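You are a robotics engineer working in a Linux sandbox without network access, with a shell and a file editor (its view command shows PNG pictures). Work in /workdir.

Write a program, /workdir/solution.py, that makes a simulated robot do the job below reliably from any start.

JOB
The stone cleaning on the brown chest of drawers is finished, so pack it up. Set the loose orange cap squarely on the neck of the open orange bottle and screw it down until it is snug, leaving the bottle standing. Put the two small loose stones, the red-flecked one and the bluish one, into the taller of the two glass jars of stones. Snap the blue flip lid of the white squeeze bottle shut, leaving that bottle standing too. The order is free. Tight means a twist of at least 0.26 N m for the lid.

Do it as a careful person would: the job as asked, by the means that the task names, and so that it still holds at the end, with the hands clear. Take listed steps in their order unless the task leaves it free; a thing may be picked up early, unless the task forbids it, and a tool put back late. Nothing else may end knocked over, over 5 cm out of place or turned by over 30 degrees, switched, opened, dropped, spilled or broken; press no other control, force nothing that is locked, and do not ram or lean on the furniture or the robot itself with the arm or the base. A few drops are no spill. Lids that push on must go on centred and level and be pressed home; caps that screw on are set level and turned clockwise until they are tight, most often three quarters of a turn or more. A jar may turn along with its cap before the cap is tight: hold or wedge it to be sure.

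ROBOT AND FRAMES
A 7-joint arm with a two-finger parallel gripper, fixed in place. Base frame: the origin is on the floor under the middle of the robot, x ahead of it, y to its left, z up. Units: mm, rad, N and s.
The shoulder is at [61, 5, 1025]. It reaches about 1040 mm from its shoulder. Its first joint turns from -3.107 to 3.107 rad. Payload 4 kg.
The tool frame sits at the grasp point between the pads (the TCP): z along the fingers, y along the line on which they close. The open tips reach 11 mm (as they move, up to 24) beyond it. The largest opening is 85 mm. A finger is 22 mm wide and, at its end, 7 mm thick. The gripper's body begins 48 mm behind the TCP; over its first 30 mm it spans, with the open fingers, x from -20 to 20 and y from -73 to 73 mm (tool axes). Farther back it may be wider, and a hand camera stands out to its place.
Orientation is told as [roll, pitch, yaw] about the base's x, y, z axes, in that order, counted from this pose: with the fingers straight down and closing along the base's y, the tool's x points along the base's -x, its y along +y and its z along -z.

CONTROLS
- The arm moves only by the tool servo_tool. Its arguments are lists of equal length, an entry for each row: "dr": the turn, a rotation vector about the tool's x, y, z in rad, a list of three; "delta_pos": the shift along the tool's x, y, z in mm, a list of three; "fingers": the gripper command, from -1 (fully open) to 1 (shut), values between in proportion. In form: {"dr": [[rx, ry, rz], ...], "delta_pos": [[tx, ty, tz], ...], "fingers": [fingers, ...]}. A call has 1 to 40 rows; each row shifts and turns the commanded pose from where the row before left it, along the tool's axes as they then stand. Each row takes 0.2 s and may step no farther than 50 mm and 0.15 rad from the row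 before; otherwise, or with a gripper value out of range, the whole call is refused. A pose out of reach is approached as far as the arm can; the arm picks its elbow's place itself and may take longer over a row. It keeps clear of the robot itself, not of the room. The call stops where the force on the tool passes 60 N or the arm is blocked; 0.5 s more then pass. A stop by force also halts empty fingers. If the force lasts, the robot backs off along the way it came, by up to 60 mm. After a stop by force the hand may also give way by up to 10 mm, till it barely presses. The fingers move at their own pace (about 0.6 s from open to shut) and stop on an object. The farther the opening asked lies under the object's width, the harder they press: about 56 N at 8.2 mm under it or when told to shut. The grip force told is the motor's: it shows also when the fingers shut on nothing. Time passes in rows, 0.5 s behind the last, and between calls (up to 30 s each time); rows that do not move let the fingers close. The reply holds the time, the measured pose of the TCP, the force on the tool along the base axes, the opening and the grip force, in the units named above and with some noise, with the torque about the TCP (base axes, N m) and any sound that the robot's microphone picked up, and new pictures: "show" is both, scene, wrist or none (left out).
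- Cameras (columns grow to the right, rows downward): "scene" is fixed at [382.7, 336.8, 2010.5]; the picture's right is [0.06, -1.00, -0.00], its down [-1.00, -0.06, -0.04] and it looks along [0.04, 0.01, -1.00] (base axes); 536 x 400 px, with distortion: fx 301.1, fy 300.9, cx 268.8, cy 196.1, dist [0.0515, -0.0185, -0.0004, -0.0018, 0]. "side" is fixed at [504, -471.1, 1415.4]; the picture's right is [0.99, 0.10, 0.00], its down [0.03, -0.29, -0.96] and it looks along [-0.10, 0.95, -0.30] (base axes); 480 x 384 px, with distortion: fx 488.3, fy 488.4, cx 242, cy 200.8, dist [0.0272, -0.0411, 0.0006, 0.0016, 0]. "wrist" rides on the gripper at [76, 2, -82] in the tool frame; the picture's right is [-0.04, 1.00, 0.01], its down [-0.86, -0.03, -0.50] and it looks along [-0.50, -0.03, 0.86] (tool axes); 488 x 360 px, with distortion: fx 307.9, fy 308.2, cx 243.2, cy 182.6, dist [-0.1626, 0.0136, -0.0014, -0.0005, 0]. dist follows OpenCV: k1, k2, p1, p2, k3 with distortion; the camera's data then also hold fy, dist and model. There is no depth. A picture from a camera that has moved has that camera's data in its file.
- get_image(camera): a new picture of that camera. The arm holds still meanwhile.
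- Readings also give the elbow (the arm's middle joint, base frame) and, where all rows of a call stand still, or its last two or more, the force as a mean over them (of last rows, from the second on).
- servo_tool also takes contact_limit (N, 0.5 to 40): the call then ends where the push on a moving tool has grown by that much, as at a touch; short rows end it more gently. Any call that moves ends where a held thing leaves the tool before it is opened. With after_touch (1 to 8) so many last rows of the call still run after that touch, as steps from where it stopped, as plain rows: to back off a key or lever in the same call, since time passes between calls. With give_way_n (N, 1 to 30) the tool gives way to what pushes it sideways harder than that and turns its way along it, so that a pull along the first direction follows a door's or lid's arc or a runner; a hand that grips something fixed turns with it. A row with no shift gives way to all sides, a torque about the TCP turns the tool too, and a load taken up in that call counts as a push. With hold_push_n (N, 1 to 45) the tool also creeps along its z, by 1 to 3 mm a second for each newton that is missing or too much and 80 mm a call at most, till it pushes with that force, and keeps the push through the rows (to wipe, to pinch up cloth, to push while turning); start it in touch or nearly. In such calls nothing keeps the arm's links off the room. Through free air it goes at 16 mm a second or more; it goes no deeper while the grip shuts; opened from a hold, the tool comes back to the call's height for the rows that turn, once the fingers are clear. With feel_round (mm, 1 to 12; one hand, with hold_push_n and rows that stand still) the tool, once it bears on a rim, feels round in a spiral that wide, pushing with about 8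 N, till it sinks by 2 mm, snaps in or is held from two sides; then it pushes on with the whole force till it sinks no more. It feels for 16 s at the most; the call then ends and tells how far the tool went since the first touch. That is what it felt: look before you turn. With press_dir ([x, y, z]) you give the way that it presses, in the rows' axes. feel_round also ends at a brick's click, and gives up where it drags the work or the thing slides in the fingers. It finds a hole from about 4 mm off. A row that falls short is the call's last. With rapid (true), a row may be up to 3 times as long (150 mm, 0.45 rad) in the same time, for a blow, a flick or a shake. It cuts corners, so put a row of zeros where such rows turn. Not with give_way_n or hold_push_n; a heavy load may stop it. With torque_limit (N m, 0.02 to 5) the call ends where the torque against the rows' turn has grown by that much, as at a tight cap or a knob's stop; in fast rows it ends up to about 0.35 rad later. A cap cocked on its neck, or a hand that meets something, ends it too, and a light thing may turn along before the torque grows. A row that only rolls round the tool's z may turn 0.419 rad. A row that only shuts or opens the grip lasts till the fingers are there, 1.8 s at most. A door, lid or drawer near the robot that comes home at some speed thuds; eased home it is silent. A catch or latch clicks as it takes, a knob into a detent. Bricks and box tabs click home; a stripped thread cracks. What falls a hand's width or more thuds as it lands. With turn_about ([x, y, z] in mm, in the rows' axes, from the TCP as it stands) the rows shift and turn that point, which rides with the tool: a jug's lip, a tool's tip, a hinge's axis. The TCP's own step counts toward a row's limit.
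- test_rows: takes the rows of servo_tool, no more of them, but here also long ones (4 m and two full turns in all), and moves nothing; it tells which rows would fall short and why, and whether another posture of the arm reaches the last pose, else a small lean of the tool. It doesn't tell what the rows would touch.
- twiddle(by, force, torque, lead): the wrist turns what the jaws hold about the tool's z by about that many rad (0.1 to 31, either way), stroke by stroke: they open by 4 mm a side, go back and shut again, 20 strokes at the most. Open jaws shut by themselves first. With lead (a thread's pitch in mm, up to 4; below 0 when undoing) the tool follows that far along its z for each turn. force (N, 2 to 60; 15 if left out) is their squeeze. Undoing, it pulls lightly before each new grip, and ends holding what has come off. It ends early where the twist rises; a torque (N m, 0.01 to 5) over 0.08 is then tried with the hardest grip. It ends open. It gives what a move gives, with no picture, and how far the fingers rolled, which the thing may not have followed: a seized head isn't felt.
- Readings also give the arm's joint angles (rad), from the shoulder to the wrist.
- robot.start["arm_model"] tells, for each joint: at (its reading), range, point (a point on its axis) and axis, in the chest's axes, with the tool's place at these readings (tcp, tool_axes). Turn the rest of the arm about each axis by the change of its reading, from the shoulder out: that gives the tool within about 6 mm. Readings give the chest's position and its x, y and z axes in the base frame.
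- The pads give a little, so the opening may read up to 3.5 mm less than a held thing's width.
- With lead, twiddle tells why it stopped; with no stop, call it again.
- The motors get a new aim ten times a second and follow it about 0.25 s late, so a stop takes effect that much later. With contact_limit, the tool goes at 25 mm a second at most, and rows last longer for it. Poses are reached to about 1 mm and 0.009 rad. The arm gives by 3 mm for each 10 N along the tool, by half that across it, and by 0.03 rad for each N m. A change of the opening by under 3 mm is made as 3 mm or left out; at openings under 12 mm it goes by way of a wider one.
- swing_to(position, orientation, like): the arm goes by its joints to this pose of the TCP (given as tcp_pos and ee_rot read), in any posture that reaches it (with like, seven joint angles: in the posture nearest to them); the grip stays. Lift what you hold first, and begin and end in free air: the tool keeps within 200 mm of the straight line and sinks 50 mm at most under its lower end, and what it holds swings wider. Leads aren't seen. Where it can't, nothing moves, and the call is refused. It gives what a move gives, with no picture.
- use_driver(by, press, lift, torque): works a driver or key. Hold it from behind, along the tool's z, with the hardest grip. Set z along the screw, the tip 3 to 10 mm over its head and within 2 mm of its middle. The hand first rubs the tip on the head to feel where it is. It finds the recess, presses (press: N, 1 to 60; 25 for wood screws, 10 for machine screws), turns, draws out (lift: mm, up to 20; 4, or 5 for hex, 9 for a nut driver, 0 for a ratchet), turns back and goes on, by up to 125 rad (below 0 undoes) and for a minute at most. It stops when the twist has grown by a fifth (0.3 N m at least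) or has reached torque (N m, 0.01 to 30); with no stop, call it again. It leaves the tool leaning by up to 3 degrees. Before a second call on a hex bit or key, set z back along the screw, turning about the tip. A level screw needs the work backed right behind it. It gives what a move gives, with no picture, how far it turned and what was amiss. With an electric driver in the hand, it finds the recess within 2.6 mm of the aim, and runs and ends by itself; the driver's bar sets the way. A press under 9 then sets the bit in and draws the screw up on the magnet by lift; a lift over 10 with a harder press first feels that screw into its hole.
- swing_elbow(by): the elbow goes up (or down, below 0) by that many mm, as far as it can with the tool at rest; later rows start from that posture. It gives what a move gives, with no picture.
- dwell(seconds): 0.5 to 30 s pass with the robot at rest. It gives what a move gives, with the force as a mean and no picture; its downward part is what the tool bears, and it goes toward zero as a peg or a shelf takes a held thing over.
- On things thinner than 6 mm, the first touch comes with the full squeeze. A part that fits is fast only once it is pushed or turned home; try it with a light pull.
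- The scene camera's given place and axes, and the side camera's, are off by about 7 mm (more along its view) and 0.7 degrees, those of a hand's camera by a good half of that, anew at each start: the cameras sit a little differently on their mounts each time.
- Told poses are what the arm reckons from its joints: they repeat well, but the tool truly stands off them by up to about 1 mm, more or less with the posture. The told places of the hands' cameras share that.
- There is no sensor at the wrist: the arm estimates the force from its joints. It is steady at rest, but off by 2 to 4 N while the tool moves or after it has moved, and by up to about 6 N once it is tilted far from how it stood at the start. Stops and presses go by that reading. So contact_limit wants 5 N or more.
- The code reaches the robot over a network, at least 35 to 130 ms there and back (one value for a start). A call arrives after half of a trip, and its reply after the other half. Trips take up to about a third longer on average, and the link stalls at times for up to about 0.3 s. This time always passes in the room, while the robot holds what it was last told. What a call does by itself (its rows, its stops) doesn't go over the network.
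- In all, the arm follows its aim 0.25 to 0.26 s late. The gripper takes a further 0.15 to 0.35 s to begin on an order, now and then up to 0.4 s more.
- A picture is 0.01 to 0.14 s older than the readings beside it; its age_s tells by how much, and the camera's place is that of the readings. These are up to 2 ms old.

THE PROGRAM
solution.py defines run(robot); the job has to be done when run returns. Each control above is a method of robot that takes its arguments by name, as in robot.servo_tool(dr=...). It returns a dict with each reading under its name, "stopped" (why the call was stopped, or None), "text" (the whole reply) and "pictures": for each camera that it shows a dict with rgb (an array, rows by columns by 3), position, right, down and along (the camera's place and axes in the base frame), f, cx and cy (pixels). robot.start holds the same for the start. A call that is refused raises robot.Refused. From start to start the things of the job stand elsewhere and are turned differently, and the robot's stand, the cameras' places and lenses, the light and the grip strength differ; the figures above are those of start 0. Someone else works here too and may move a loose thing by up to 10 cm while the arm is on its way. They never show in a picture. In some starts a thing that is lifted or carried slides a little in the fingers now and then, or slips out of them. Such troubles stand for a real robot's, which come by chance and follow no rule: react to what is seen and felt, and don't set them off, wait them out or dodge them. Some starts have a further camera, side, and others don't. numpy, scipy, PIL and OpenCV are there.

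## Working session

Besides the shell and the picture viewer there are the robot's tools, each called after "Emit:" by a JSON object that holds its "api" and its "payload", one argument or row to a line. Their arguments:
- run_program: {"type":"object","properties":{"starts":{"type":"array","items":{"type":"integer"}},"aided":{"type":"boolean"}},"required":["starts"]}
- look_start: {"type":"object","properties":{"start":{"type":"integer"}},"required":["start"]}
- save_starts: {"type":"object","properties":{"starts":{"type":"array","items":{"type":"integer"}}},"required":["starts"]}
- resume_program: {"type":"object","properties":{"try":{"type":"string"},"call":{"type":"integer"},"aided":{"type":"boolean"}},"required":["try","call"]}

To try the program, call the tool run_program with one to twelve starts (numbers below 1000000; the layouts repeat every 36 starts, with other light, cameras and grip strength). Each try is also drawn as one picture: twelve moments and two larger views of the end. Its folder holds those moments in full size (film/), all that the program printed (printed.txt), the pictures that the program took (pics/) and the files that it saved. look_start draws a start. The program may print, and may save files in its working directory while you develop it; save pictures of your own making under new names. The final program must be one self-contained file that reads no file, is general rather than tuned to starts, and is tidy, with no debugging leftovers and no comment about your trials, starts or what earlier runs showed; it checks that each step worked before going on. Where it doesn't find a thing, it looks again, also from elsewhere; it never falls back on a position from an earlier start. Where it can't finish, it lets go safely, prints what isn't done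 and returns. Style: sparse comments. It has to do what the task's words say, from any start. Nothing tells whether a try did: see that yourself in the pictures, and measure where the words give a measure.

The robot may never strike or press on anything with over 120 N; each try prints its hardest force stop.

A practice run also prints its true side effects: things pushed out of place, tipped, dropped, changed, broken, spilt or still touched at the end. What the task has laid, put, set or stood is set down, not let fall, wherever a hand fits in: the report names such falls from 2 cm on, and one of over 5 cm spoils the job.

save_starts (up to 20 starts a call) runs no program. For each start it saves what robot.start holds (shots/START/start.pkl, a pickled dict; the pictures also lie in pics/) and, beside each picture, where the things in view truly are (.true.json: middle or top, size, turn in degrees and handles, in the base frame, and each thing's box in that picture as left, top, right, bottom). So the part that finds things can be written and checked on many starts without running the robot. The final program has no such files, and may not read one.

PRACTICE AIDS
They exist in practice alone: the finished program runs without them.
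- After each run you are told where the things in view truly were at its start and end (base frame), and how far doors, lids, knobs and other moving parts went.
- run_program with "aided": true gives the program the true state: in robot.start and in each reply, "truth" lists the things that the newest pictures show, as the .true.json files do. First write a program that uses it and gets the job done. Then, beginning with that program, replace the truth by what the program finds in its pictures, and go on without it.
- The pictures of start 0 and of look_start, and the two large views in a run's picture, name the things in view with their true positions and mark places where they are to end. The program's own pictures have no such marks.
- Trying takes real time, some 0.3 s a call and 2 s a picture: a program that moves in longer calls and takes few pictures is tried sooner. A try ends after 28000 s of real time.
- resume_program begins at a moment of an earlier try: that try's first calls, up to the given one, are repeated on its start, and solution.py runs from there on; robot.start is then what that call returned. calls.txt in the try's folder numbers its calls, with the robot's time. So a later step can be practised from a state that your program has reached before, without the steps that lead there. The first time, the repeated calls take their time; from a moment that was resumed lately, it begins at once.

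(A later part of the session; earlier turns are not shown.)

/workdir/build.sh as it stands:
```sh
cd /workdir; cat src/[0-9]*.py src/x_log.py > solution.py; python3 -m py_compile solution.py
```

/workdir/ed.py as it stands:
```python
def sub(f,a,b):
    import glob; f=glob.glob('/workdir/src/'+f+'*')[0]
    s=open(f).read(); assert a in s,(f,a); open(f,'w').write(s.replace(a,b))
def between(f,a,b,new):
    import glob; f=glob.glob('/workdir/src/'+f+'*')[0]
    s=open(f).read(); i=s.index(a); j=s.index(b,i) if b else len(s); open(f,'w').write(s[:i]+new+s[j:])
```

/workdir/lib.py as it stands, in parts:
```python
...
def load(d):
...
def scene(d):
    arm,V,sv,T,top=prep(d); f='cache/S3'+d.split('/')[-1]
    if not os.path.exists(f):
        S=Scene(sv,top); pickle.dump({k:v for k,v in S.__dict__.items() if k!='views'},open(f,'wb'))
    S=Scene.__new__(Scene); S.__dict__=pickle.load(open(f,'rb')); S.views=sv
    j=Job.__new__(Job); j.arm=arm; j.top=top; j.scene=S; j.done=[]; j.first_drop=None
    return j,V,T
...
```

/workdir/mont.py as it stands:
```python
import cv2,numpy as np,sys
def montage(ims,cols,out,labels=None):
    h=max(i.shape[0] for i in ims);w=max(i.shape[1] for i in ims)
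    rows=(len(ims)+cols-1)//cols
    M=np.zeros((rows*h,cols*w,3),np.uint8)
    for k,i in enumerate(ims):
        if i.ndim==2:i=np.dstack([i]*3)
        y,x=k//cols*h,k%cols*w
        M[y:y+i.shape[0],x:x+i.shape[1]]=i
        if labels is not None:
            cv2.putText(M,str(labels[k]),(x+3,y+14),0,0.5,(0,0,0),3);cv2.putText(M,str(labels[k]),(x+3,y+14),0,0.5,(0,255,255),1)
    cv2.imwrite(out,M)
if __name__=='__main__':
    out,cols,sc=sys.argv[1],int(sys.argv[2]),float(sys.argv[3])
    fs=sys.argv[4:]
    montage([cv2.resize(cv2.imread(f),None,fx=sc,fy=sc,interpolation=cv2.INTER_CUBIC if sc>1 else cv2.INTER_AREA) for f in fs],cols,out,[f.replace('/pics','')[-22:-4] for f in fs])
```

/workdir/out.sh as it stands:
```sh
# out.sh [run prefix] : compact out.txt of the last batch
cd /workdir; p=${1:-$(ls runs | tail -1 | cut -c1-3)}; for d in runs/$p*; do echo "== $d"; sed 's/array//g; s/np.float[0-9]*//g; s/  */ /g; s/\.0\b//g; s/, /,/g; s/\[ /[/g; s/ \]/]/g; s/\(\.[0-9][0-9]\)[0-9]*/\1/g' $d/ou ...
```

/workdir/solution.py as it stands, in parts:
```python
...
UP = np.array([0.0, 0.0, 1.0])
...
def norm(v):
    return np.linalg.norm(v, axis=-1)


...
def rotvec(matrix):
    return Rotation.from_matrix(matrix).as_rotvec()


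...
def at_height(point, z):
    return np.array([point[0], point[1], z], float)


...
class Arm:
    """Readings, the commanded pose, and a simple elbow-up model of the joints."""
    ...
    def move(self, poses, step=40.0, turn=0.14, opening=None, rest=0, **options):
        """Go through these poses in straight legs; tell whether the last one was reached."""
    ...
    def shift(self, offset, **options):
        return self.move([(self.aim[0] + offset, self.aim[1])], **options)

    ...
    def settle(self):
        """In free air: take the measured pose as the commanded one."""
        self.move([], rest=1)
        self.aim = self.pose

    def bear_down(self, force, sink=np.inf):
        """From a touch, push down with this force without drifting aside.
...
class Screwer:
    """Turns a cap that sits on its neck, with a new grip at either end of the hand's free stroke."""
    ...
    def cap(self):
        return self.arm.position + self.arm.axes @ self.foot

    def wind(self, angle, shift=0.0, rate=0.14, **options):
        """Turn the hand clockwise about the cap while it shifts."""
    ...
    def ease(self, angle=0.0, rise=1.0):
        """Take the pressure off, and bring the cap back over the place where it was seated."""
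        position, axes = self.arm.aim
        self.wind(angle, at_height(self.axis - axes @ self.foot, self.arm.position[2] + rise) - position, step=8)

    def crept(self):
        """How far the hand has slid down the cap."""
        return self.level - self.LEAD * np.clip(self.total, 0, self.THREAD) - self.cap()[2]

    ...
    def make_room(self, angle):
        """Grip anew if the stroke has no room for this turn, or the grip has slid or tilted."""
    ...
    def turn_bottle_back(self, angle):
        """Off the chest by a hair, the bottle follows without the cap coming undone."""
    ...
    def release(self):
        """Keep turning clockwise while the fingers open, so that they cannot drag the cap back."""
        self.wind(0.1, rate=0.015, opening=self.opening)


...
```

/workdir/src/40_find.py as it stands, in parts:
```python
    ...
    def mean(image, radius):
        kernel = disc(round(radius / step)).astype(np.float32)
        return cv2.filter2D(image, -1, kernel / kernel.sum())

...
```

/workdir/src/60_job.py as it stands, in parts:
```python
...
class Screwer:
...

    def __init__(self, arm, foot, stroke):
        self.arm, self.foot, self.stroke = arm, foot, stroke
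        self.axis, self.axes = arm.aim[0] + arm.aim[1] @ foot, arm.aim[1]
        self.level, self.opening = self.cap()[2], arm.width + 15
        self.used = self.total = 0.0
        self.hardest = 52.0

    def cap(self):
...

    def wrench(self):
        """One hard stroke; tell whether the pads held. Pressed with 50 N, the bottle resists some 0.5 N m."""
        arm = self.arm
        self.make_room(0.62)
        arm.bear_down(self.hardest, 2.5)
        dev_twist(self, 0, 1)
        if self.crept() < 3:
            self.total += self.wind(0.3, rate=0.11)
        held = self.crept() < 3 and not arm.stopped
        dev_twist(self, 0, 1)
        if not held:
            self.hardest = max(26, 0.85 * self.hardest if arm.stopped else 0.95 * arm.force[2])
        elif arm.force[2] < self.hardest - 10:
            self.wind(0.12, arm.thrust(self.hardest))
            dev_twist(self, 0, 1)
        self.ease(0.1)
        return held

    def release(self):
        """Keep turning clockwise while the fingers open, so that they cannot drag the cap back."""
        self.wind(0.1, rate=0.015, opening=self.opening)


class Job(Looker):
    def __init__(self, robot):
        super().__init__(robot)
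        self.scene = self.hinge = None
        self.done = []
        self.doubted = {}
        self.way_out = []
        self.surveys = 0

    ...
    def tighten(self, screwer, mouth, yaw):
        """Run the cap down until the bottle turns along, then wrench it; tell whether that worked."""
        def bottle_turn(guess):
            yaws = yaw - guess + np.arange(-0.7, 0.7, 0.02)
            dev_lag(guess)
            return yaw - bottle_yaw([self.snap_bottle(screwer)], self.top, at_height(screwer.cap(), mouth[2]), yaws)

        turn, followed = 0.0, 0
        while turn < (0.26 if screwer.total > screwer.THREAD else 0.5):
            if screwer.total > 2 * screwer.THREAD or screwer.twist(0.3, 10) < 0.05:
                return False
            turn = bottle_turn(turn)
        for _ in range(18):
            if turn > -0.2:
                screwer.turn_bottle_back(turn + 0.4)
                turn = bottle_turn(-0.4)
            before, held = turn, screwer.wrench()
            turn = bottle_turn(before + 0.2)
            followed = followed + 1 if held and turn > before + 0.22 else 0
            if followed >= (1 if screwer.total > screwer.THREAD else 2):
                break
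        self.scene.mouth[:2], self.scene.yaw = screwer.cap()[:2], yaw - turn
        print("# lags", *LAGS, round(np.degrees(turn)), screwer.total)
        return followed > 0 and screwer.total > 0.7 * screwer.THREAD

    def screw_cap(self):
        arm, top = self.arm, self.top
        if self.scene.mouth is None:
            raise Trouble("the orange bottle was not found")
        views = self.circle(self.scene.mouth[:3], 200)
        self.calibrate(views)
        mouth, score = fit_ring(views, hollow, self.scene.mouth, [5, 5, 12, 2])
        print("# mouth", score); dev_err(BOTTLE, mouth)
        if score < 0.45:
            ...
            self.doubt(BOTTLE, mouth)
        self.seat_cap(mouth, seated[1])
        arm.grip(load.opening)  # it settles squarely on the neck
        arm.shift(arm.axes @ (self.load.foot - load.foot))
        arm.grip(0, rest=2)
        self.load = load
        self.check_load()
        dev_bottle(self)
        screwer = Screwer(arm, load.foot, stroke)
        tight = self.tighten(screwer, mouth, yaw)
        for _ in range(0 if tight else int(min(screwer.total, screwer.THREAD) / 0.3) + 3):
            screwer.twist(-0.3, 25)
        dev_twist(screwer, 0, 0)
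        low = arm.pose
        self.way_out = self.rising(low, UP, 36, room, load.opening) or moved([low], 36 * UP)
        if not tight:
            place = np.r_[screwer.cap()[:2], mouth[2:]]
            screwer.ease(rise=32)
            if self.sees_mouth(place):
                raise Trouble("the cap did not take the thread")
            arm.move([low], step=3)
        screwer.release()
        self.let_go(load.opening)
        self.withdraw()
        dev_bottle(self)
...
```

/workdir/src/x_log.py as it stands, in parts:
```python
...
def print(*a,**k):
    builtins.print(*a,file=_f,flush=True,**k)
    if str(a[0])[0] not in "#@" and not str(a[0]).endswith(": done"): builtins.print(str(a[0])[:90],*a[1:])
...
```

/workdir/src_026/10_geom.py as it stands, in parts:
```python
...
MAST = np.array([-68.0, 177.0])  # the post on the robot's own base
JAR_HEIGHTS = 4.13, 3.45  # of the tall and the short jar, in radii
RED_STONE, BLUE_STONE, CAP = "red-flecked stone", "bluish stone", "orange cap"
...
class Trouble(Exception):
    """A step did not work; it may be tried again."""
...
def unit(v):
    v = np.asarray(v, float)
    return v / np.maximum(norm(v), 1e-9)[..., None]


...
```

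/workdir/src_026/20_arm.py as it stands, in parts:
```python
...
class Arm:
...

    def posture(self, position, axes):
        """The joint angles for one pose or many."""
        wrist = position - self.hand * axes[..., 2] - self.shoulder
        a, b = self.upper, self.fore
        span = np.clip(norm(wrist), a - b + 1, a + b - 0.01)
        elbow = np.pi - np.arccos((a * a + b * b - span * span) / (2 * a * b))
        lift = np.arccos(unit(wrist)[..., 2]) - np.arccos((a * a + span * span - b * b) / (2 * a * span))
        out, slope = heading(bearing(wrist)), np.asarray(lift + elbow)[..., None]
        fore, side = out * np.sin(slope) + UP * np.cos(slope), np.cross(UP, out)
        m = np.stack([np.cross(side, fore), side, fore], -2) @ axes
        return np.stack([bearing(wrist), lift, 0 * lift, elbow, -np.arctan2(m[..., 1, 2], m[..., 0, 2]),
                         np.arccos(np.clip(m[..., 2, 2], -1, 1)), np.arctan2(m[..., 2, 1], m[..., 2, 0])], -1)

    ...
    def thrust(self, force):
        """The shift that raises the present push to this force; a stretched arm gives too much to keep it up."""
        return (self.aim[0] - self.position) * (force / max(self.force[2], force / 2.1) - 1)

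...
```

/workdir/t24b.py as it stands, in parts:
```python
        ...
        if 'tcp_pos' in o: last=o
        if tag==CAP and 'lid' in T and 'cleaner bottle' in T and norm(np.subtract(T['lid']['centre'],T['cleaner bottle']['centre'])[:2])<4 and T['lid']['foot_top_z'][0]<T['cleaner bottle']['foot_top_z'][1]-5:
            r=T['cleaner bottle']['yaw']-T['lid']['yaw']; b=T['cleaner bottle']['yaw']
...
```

```bash
cd /workdir; python3 - <<'E'
from lib import *
for d in ('026_start44','026_start50','027_start46','026_start55','027_start40'):
    L=pickle.load(open('runs/'+d+'/log.pkl','rb'))
    i=[i for i,(n,tag,k,o) in enumerate(L) if tag==CAP and 'ft_force' in o and o['ft_force'][2]>27][0]
    print(d,len(L),len(open('runs/'+d+'/calls.txt').readlines()))
    if d in('026_start44','026_start50'):
      for j in range(i-8,i+6):
        o=L[j][3]
        if 'tcp_pos' in o: print(j,o['time'],o['tcp_pos'],o['ee_rot'],o['ft_force'],o['moment'])
    else: print([(j,L[j][3]['time'],round(L[j][3]['ft_force'][2])) for j in range(i-14,i+1)])
E
```

```text
026_start44 245 244
154 245.5 [550.7, 302.7, 1007.2] [0.002, 0.003, 1.444] [-0.6, -0.4, -10.0] [-0.01, -0.06, -0.14]
155 248.4 [550.4, 302.9, 1008.3] [0.007, 0.0, 2.221] [-0.5, 0.0, -9.8] [0.04, 0.03, 0.0]
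156 250.0 [550.2, 304.0, 1004.2] [0.005, 0.004, 2.22] [-2.3, 0.2, 2.4] [-0.14, -0.08, -0.01]
157 250.7 [550.2, 303.9, 1004.2] [0.005, 0.004, 2.22] [-2.2, 0.3, 2.6] [-0.14, -0.04, -0.01]
158 251.8 [549.8, 304.2, 1004.2] [0.005, 0.005, 2.22] [-2.9, 0.0, 7.4] [-0.23, -0.02, -0.02]
159 252.7 [550.1, 303.7, 1004.2] [0.003, 0.004, 2.22] [-4.0, -0.1, 13.9] [-0.22, 0.13, -0.04]
160 253.7 [550.2, 304.0, 1004.2] [0.003, 0.004, 2.222] [-5.1, -0.1, 19.4] [-0.31, 0.22, -0.05]
161 254.6 [549.7, 304.0, 1004.1] [0.0, 0.005, 2.222] [-5.8, -1.1, 23.8] [-0.27, 0.37, -0.04]
162 255.7 [549.9, 303.8, 1004.1] [0.0, 0.003, 2.224] [-7.1, -1.4, 30.8] [-0.22, 0.43, -0.04]
163 256.7 [549.9, 304.3, 1004.1] [0.002, 0.005, 2.224] [-8.4, -1.3, 36.3] [-0.38, 0.49, -0.04]
164 257.6 [549.7, 303.7, 1004.0] [0.0, 0.003, 2.224] [-10.6, -1.5, 42.9] [-0.39, 0.54, -0.06]
165 258.6 [549.7, 304.0, 1004.0] [0.0, 0.005, 2.224] [-11.6, -1.8, 47.3] [-0.46, 0.6, -0.03]
166 259.8 [554.2, 305.4, 1003.9] [-0.019, -0.002, 1.934] [-4.3, 2.7, 45.6] [-0.51, 0.43, 0.12]
167 261.1 [552.6, 303.8, 1003.8] [-0.019, 0.004, 1.825] [3.3, 0.7, 0.2] [-0.05, -0.07, -0.02]
026_start50 204 203
115 224.1 [562.6, 258.9, 993.5] [-0.009, -0.246, 2.236] [1.7, -1.2, -8.6] [-0.01, 0.3, -0.21]
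116 225.8 [562.6, 259.5, 986.6] [-0.012, -0.246, 2.236] [0.1, -0.7, -4.9] [0.02, 0.06, -0.2]
117 226.6 [562.7, 259.9, 986.6] [-0.011, -0.246, 2.236] [1.4, -0.5, -3.0] [-0.01, 0.19, -0.16]
118 227.7 [562.9, 259.7, 986.5] [-0.012, -0.248, 2.236] [1.1, -0.3, 3.8] [0.01, 0.29, -0.17]
119 228.8 [562.7, 259.9, 986.5] [-0.012, -0.248, 2.237] [0.3, -0.5, 9.0] [-0.1, 0.3, -0.16]
120 229.9 [562.9, 260.0, 986.5] [-0.012, -0.248, 2.237] [1.6, -0.7, 15.3] [-0.06, 0.59, -0.15]
121 231.0 [563.2, 260.6, 986.4] [-0.012, -0.246, 2.237] [0.7, 0.0, 20.7] [-0.17, 0.6, -0.19]
122 232.0 [563.2, 260.2, 986.4] [-0.014, -0.248, 2.238] [1.2, 0.2, 25.2] [-0.2, 0.87, -0.17]
123 233.1 [563.3, 260.2, 986.4] [-0.014, -0.248, 2.239] [0.9, 0.8, 30.4] [-0.22, 0.89, -0.18]
124 234.1 [562.5, 259.7, 986.6] [-0.017, -0.248, 2.239] [1.9, 0.4, 39.1] [-0.23, 0.99, -0.21]
125 235.0 [562.8, 260.1, 986.6] [-0.017, -0.248, 2.239] [0.1, 1.7, 42.6] [-0.5, 0.79, -0.2]
126 236.3 [564.4, 255.9, 987.0] [-0.019, -0.246, 1.949] [1.6, -2.6, 41.8] [-0.38, 0.52, 0.08]
127 237.2 [564.1, 254.6, 986.8] [-0.019, -0.248, 1.831] [1.1, -4.8, 54.1] [-0.6, 0.98, 0.05]
128 238.9 [561.3, 258.9, 987.0] [-0.005, -0.246, 1.719] [1.2, -3.2, -6.6] [0.35, 0.23, -0.07]
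027_start46 379 378
[(190, 413.7, 10), (191, 414.5, 10), (192, 415.7, 10), (193, 416.5, 10), (194, 417.7, 11), (195, 418.5, 11), (196, 419.5, -9), (197, 422.1, -7), (198, 423.9, 3), (199, 424.7, 3), (200, 425.7, 9), (201, 426.7, 15), (202, 427.6, 21), (203, 428.6, 27), (204, 429.6, 32)]
026_start55 221 220
[(111, 226.9, 11), (112, 228.1, 10), (113, 228.9, 10), (114, 230.2, 11), (115, 230.9, 11), (116, 232.2, 10), (117, 232.9, 10), (118, 234.0, -9), (119, 237.0, -8), (120, 238.6, 4), (121, 239.3, 4), (122, 240.4, 12), (123, 241.4, 18), (124, 242.4, 24), (125, 243.4, 31)]
027_start40 572 571
[(363, 703.5, 0), (364, 704.4, 1), (365, 706.4, -2), (366, 707.4, -2), (367, 708.2, -2), (368, 712.1, -1), (369, 714.2, 0), (370, 715.2, 3), (371, 716.3, 7), (372, 717.3, 11), (373, 718.3, 15), (374, 719.4, 19), (375, 720.4, 23), (376, 721.4, 26), (377, 722.4, 30)]
```

```bash
cd /workdir; cat > src/e10.py <<'E'

def _run(robot):
    arm=Arm(robot); arm.opening=0; arm.settle()
    def truth():
        robot.get_image(camera='wrist'); b=TRUTH['cleaner bottle']; c=TRUTH['lid']; return b,c
    b,c=truth(); r0=b['yaw']-c['yaw']; z0=b['foot_top_z'][0]
    foot=(at_height(c['centre'],c['foot_top_z'][0])-arm.position)@arm.axes
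    s=Screwer(arm,foot,0.9); s.level+=3; s.total=5
    def M(p): return arm.moment+np.cross(arm.position-p,arm.force)/1000
    def lag(): return rotvec(arm.axes@arm.aim[1].T)[2]*1000
    def lean():
        m=M(at_height(s.cap(),z0)); return np.cross(m,UP)*1000/(s.cap()[2]-z0)
    def push(force,tare,n):
        for _ in range(n):
            lack=min(force-arm.force[2],2*(31+arm.aim[0][2]-arm.position[2])); f=lean()-tare
            if abs(lack)<2 and norm(f)<1.5 or s.crept()>2.5: break
            if not arm.shift(at_height(0.25*f,-np.clip(.45*lack,-9,4)),step=3): break
    for mode in MODES:
        s.ease(rise=9); s.wind(-s.used-.1,rate=.07); s.wind(.1,rate=.11); tare=lean(); m0=M(s.cap())[2]; l0=lag(); arm.shift(-9*UP,step=2)
        s.make_room(0.1)
        if mode: push(FORCE,tare,20)
        else: arm.bear_down(FORCE,2.5)
        t='%d tare %s F%d %s:'%(mode,tare[:2].round(),arm.force[2],(lean()-tare)[:2].round()); p0=s.cap()
        for k in range(3):
            s.wind(.2,rate=.11); t+=' | F%d %s T%d,%d'%(arm.force[2],(lean()-tare)[:2].round(),100*(M(s.cap())[2]-m0),(lag()-l0)*3.3)
            if mode and k<2: push(FORCE,tare,3)
        b,c=truth(); arm.move([],rest=5); t+=' later T%d,%d'%(100*(M(s.cap())[2]-m0),(lag()-l0)*3.3)
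        print('#',t.replace('.',''),(s.cap()-p0).round(1),'cap',(b['yaw']-c['yaw']-r0+180)%360-180)
    s.ease(); s.release()
E
sh build.sh; cat src/e10.py >> solution.py; echo "MODES=[0,1,0,1,0,1]; FORCE=46" >> solution.py
```

```text
(no output)
```

Emit:
{"api": "resume_program", "payload": {
  "try": "026_start44",
  "call": 156,
  "aided": true
}}

```text
start 44: the program ran to its end; ended at 250 s after 0 calls; force stops 0; side effects: floor cleaner/cap is still touched; picture: runs/028_start44/film.png
truly, at the start (base frame, mm): cleaner bottle middle [550.0, 304.0, 875.0], turned 158.0 degrees; jasper stone middle [352.0, 359.0, 766.0], turned -14.0 degrees; tall jar middle [482.0, 440.0, 868.0], turned -92.0 degrees; sodalite stone middle [467.0, 262.0, 766.0], turned 84.0 degrees; cream cleanser flip lid middle [874.0, 363.0, 976.0], turned to 104.6 degrees (shut 0.0, open 150.0); wooden urn middle [247.0, 378.0, 844.0], turned -112.0 degrees; sock rabbit middle [282.0, 526.0, 878.0], turned 21.0 degrees; field stone middle [480.0, 441.0, 907.0], turned 30.0 degrees; field stone middle [485.0, 437.0, 880.0], turned 66.0 degrees; field stone middle [482.0, 442.0, 853.0], turned -21.0 degrees
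truly, at the end (base frame, mm): cleaner bottle middle [551.0, 303.0, 875.0], turned -179.0 degrees; jasper stone middle [352.0, 359.0, 766.0], turned -14.0 degrees; tall jar middle [482.0, 440.0, 868.0], turned -92.0 degrees; sodalite stone middle [467.0, 262.0, 766.0], turned 84.0 degrees; cream cleanser flip lid middle [874.0, 363.0, 976.0], turned to 104.6 degrees (shut 0.0, open 150.0); lid middle [552.0, 303.0, 985.0], turned 176.0 degrees; field stone middle [480.0, 441.0, 907.0], turned 30.0 degrees; field stone middle [485.0, 437.0, 880.0], turned 66.0 degrees; field stone middle [670.0, 453.0, 854.0], turned 153.0 degrees; field stone middle [669.0, 451.0, 827.0], turned -74.0 degrees; short jar middle [668.0, 451.0, 837.0], turned -95.0 degrees; field stone middle [667.0, 450.0, 800.0], turned 105.0 degrees; field stone middle [666.0, 452.0, 773.0], turned -69.0 degrees; mounted sketch middle [632.0, 561.0, 893.0], turned -7.0 degrees; cream cleanser middle [846.0, 365.0, 856.0], turned -94.0 degrees; wooden urn middle [247.0, 378.0, 844.0], turned -112.0 degrees
truly, parts that move: cream cleanser flip lid turns from 0 (shut) to 150 (open) degrees: 104.6 at the start, 104.6 to 104.6 on the way, 104.6 at the end; corner chest top drawer slides from 0 (shut) to 287 (open) mm: 0 at the start, 0 to 0 on the way, 0 at the end
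Traceback (most recent call last):
  File "solution.py", line 1699, in run
    try: _run(S
EXCEPTION
```

```bash
cd /workdir; sh out.sh
```

```text
== runs/028_start44
Traceback most recent call last:
 File "solution.py",line 1699,in run
 try: _runSpyrobot
 ~~~~^^^^^^^^^^^^
 File "solution.py",line 1750,in _run
 arm=Armrobot; arm.opening=0; arm.settle
 File "solution.py",line 199,in __init__
 camera = Viewrobot.start["pictures"]["wrist"]
 ~~~~~~~~~~~~~~~~~~~~~~~^^^^^^^^^
KeyError: wrist
```

```bash
cd /workdir; sed -i "s/^    arm=Arm(robot); arm.opening=0/    robot.start['pictures']=robot.get_image(camera='wrist')['pictures']; arm=Arm(robot); arm.opening=0/" src/e10.py; sh build.sh; cat src/e10.py >> solution.py; echo "MODES=[0,1,0,1,0,1]; FORCE=46" >> solution.py
```

```text
(no output)
```

Emit:
{"api": "resume_program", "payload": {
  "try": "026_start44",
  "call": 156,
  "aided": true
}}

```text
start 44: the program ran to its end; ended at 379 s after 124 calls; force stops 0; side effects: the hand isn't clear of floor cleaner; picture: runs/029_start44/film.png
truly, at the start (base frame, mm): cleaner bottle middle [550.0, 304.0, 875.0], turned 158.0 degrees; jasper stone middle [352.0, 359.0, 766.0], turned -14.0 degrees; tall jar middle [482.0, 440.0, 868.0], turned -92.0 degrees; sodalite stone middle [467.0, 262.0, 766.0], turned 84.0 degrees; cream cleanser flip lid middle [874.0, 363.0, 976.0], turned to 104.6 degrees (shut 0.0, open 150.0); wooden urn middle [247.0, 378.0, 844.0], turned -112.0 degrees; sock rabbit middle [282.0, 526.0, 878.0], turned 21.0 degrees; field stone middle [480.0, 441.0, 907.0], turned 30.0 degrees; field stone middle [485.0, 437.0, 880.0], turned 66.0 degrees; field stone middle [482.0, 442.0, 853.0], turned -21.0 degrees
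truly, at the end (base frame, mm): cleaner bottle middle [551.0, 299.0, 875.0], turned 150.0 degrees; jasper stone middle [352.0, 359.0, 766.0], turned -14.0 degrees; tall jar middle [482.0, 440.0, 868.0], turned -92.0 degrees; sodalite stone middle [467.0, 262.0, 766.0], turned 84.0 degrees; cream cleanser flip lid middle [874.0, 363.0, 976.0], turned to 104.6 degrees (shut 0.0, open 150.0); lid middle [551.0, 299.0, 985.0], turned 146.0 degrees; field stone middle [480.0, 441.0, 907.0], turned 30.0 degrees; field stone middle [485.0, 437.0, 880.0], turned 66.0 degrees; field stone middle [482.0, 442.0, 853.0], turned -21.0 degrees; field stone middle [482.0, 434.0, 827.0], turned -83.0 degrees; field stone middle [670.0, 453.0, 854.0], turned 153.0 degrees; field stone middle [483.0, 439.0, 800.0], turned -95.0 degrees; field stone middle [669.0, 451.0, 827.0], turned -74.0 degrees; short jar middle [668.0, 451.0, 837.0], turned -95.0 degrees; field stone middle [667.0, 450.0, 800.0], turned 105.0 degrees; field stone middle [483.0, 440.0, 773.0], turned 131.0 degrees
truly, parts that move: cream cleanser flip lid turns from 0 (shut) to 150 (open) degrees: 104.6 at the start, 104.6 to 104.6 on the way, 104.6 at the end
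```

```bash
cd /workdir; sh out.sh
```

```text
== runs/029_start44
# 0 tare [-2 1] F45 [-4 4]: | F44 [-2 2] T10,19 | F44 [3 5] T29,26 | F41 [5 0] T17,32 later T2,22 [7.2 -0.7 0.] cap 0
# 1 tare [-2 -2] F44 [-1 -1]: | F43 [2 -0] T63,82 | F44 [6 5] T41,46 | F46 [3 2] T48,85 later T47,79 [5.7 2.4 -0.7] cap 0
# 0 tare [2 0] F44 [-11 -3]: | F45 [-11 1] T-4,26 | F43 [-8 3] T9,59 | F42 [0 4] T10,35 later T3,29 [3.7 5.8 -0.2] cap -1
# 1 tare [-2 1] F45 [-1 0]: | F42 [7 -0] T23,46 | F44 [5 4] T36,65 | F43 [5 0] T28,75 later T28,75 [8.9 -0.7 -0.4] cap 0
# 0 tare [1 -0] F45 [-8 -5]: | F46 [-5 2] T43,49 | F45 [2 4] T44,39 | F45 [1 -0] T37,49 later T46,39 [4.8 2.3 -0.6] cap 0
# 1 tare [-1 -2] F46 [0 -1]: | F43 [-2 -2] T37,56 | F45 [0 1] T65,59 | F44 [3 0] T56,59 later T55,59 [0.7 0.5 -0.4] cap 0
```

```bash
cd /workdir; python3 - <<'E'
from ed import *
sub('10','JAR_HEIGHTS =','TIGHT = 0.26  # N m\nJAR_HEIGHTS =')
sub('60','''    def __init__(self, arm, foot, stroke):
        self.arm, self.foot, self.stroke = arm, foot, stroke
''','''    def __init__(self, arm, foot, stroke, ground):
        self.arm, self.foot, self.stroke, self.ground = arm, foot, stroke, ground
''')
sub('60','''        self.hardest = 52.0
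''','''        self.hardest = 50.0
        self.biases = []
''')
between('60','    def wrench(self)','    def release','''    def side_push(self):
        """The bottle's resistance to tipping, as a level force on the cap."""
        foot = at_height(self.cap(), self.ground)
        return np.cross(self.arm.moment_about(foot), UP) * 1000 / norm(self.cap() - foot)

    def centre_push(self):
        """Give way sideways until the push goes through the middle of the bottle's foot, or it rolls on its rim."""
        for _ in range(7):
            side = self.side_push() - np.mean(self.biases, 0)
            if norm(side) < 1.5 or not self.firm():
                break
            self.arm.shift(unit(side) * min(0.4 * norm(side), 2.5), step=3)

    def firm(self):
        return self.crept() < 3 and not self.arm.stopped

    def wrench(self):
        """One stroke with the bottle pressed hard onto the chest; the twist that it took, or None if the pads slid."""
        arm, twist = self.arm, None
        self.make_room(0.62)
        self.biases.append(self.side_push())
        arm.bear_down(self.hardest, 2.5)
        dev_twist(self, 0, 1)
        self.centre_push()
        dev_twist(self, 0, 1)
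        idle = arm.moment_about(self.cap())[2]
        if self.firm():
            self.total += self.wind(0.3, rate=0.11)
        dev_twist(self, 0, 1)
        if self.firm():
            twist = arm.moment_about(self.cap())[2] - idle
            if arm.force[2] < self.hardest - 12:
                self.centre_push()
                self.wind(0.12, arm.thrust(self.hardest))
                dev_twist(self, 0, 1)
        else:
            self.hardest = max(26, 0.85 * self.hardest if arm.stopped else 0.95 * arm.force[2])
        dev_twist(self, twist, 0)
        self.ease(0.1)
        return twist

''')
sub('20','''    def posture(self''','''    def moment_about(self, point):
        return self.moment + np.cross(self.position - point, self.force) / 1000

    def posture(self''')
sub('60','Screwer(arm, load.foot, stroke)','Screwer(arm, load.foot, stroke, top.z)')
sub('60','turn, followed = 0.0, 0','turn, twists = 0.0, []')
between('60','            before, held = turn','    def screw_cap','''            before, twist = turn, screwer.wrench()
            turn = bottle_turn(before + 0.2)
            if twist is not None:
                twists = twists + [twist] if turn > before + 0.22 else []
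                if len(twists) >= 3 and max(twists[1:]) > 1.4 * TIGHT or len(twists) >= 7:
                    break
        self.scene.mouth[:2], self.scene.yaw = screwer.cap()[:2], yaw - turn
        print("# lags", *LAGS, round(np.degrees(turn)), screwer.total)
        return max(twists) if twists and screwer.total > 0.7 * screwer.THREAD else None

''')
sub('60','''then wrench it; tell whether that worked."""''','''then wrench it; the twist reached, or None."""''')
sub('60','''screwer.twist(0.3, 10) < 0.05:
                return False''','''screwer.twist(0.3, 10) < 0.05:
                return None''')
sub('60','''        tight = self.tighten(screwer, mouth, yaw)
        for _ in range(0 if tight else int(''','''        twist = self.tighten(screwer, mouth, yaw)
        for _ in range(0 if twist else int(''')
sub('60','''        dev_twist(screwer, 0, 0)
''','')
sub('60','''        if not tight:
            place =''','''        if not twist:
            place =''')
sub('60','''        if not tight:
            raise Trouble("the cap is on''','''        if not twist or twist < TIGHT:
            raise Trouble("the cap is on''')
between('x_log','TW=[]','LAGS=[]','''TW=[]
def dev_twist(s,twist,push):
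    a=s.arm
    if push: TW.append('%d:%d(%d)'%(a.force[2],100*a.moment_about(s.cap())[2],norm(s.side_push()-np.mean(s.biases,0))))
    else: print('# tw',*TW,'=',twist,'crept %.1f'%s.crept(),'lag %d'%(rotvec(a.axes@a.aim[1].T)[2]*1000)); TW.clear()
''')
E
sed -n '/def tighten/,/the flip lid/p' src/60_job.py
```

```text
    def tighten(self, screwer, mouth, yaw):
        """Run the cap down until the bottle turns along, then wrench it; the twist reached, or None."""
        def bottle_turn(guess):
            yaws = yaw - guess + np.arange(-0.7, 0.7, 0.02)
            dev_lag(guess)
            return yaw - bottle_yaw([self.snap_bottle(screwer)], self.top, at_height(screwer.cap(), mouth[2]), yaws)

        turn, twists = 0.0, []
        while turn < (0.26 if screwer.total > screwer.THREAD else 0.5):
            if screwer.total > 2 * screwer.THREAD or screwer.twist(0.3, 10) < 0.05:
                return None
            turn = bottle_turn(turn)
        for _ in range(18):
            if turn > -0.2:
                screwer.turn_bottle_back(turn + 0.4)
                turn = bottle_turn(-0.4)
            before, twist = turn, screwer.wrench()
            turn = bottle_turn(before + 0.2)
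            if twist is not None:
                twists = twists + [twist] if turn > before + 0.22 else []
                if len(twists) >= 3 and max(twists[1:]) > 1.4 * TIGHT or len(twists) >= 7:
                    break
        self.scene.mouth[:2], self.scene.yaw = screwer.cap()[:2], yaw - turn
        print("# lags", *LAGS, round(np.degrees(turn)), screwer.total)
        return max(twists) if twists and screwer.total > 0.7 * screwer.THREAD else None

    def screw_cap(self):
        arm, top = self.arm, self.top
        if self.scene.mouth is None:
            raise Trouble("the orange bottle was not found")
        views = self.circle(self.scene.mouth[:3], 200)
        self.calibrate(views)
        mouth, score = fit_ring(views, hollow, self.scene.mouth, [5, 5, 12, 2])
        print("# mouth", score); dev_err(BOTTLE, mouth)
        if score < 0.45:
            raise Trouble("the bottle's open mouth was not found")
        yaw = bottle_yaw(views, top, mouth, np.arange(-0.2, 3.4, 0.02))
        room = self.scene.room(BOTTLE)
        self.pick_cap(room, mouth)
        load = self.load._replace(opening=round(arm.width) + 15)
        seated, stroke = self.plan_turns(room, mouth, load.pitch, load.foot)
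        way = self.rising(seated, UP, 36, room, load.opening)
        if stroke < 0.65 or not way:
            raise Trouble("the hand has no room at the bottle")
        self.carry_to(way)
        self.approach(way[:2:-1])
        self.follow_cap()
        if not self.sees_mouth(mouth):
            self.doubt(BOTTLE, mouth)
        self.seat_cap(mouth, seated[1])
        arm.grip(load.opening)  # it settles squarely on the neck
        arm.shift(arm.axes @ (self.load.foot - load.foot))
        arm.grip(0, rest=2)
        self.load = load
        self.check_load()
        dev_bottle(self)
        screwer = Screwer(arm, load.foot, stroke, top.z)
        twist = self.tighten(screwer, mouth, yaw)
        for _ in range(0 if twist else int(min(screwer.total, screwer.THREAD) / 0.3) + 3):
            screwer.twist(-0.3, 25)
        low = arm.pose
        self.way_out = self.rising(low, UP, 36, room, load.opening) or moved([low], 36 * UP)
        if not twist:
            place = np.r_[screwer.cap()[:2], mouth[2:]]
            screwer.ease(rise=32)
            if self.sees_mouth(place):
                raise Trouble("the cap did not take the thread")
            arm.move([low], step=3)
        screwer.release()
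        self.let_go(load.opening)
        self.withdraw()
        dev_bottle(self)
        if not twist or twist < TIGHT:
            raise Trouble("the cap is on, but may not be tight")

    # ------------------------------------------------------------ the flip lid
```

```bash
cd /workdir; python3 - <<'E'
from ed import *
sub('60','''            self.total += self.wind(0.3, rate=0.11)''','''            self.wind(0.3, rate=0.11)''')
between('60','''        for _ in range(18):''','        self.scene.mouth[:2]','''        screwer.total -= turn
        for _ in range(18):
            if turn > -0.2:
                screwer.turn_bottle_back(turn + 0.4)
                turn = bottle_turn(-0.4)
            before, twist = turn, screwer.wrench()
            turn = bottle_turn(before + 0.2)
            if twist is not None and turn > before + 0.25:
                twists.append(twist)
            elif twist is not None:
                twists.clear()
                screwer.total += 0.4 - (turn - before)
            if len(twists) >= 3 and max(twists[1:]) > 1.4 * TIGHT or len(twists) >= 7:
                break
''')
sub('60','screwer.total > 0.7 * screwer.THREAD','screwer.total > 0.6 * screwer.THREAD')
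E
cat > caponly.sh <<'E'
cd /workdir; sh build.sh; sed -i 's/for name in 2 \* list(steps):/for name in [CAP]:/' solution.py
E
sh caponly.sh
```

```text
(no output)
```

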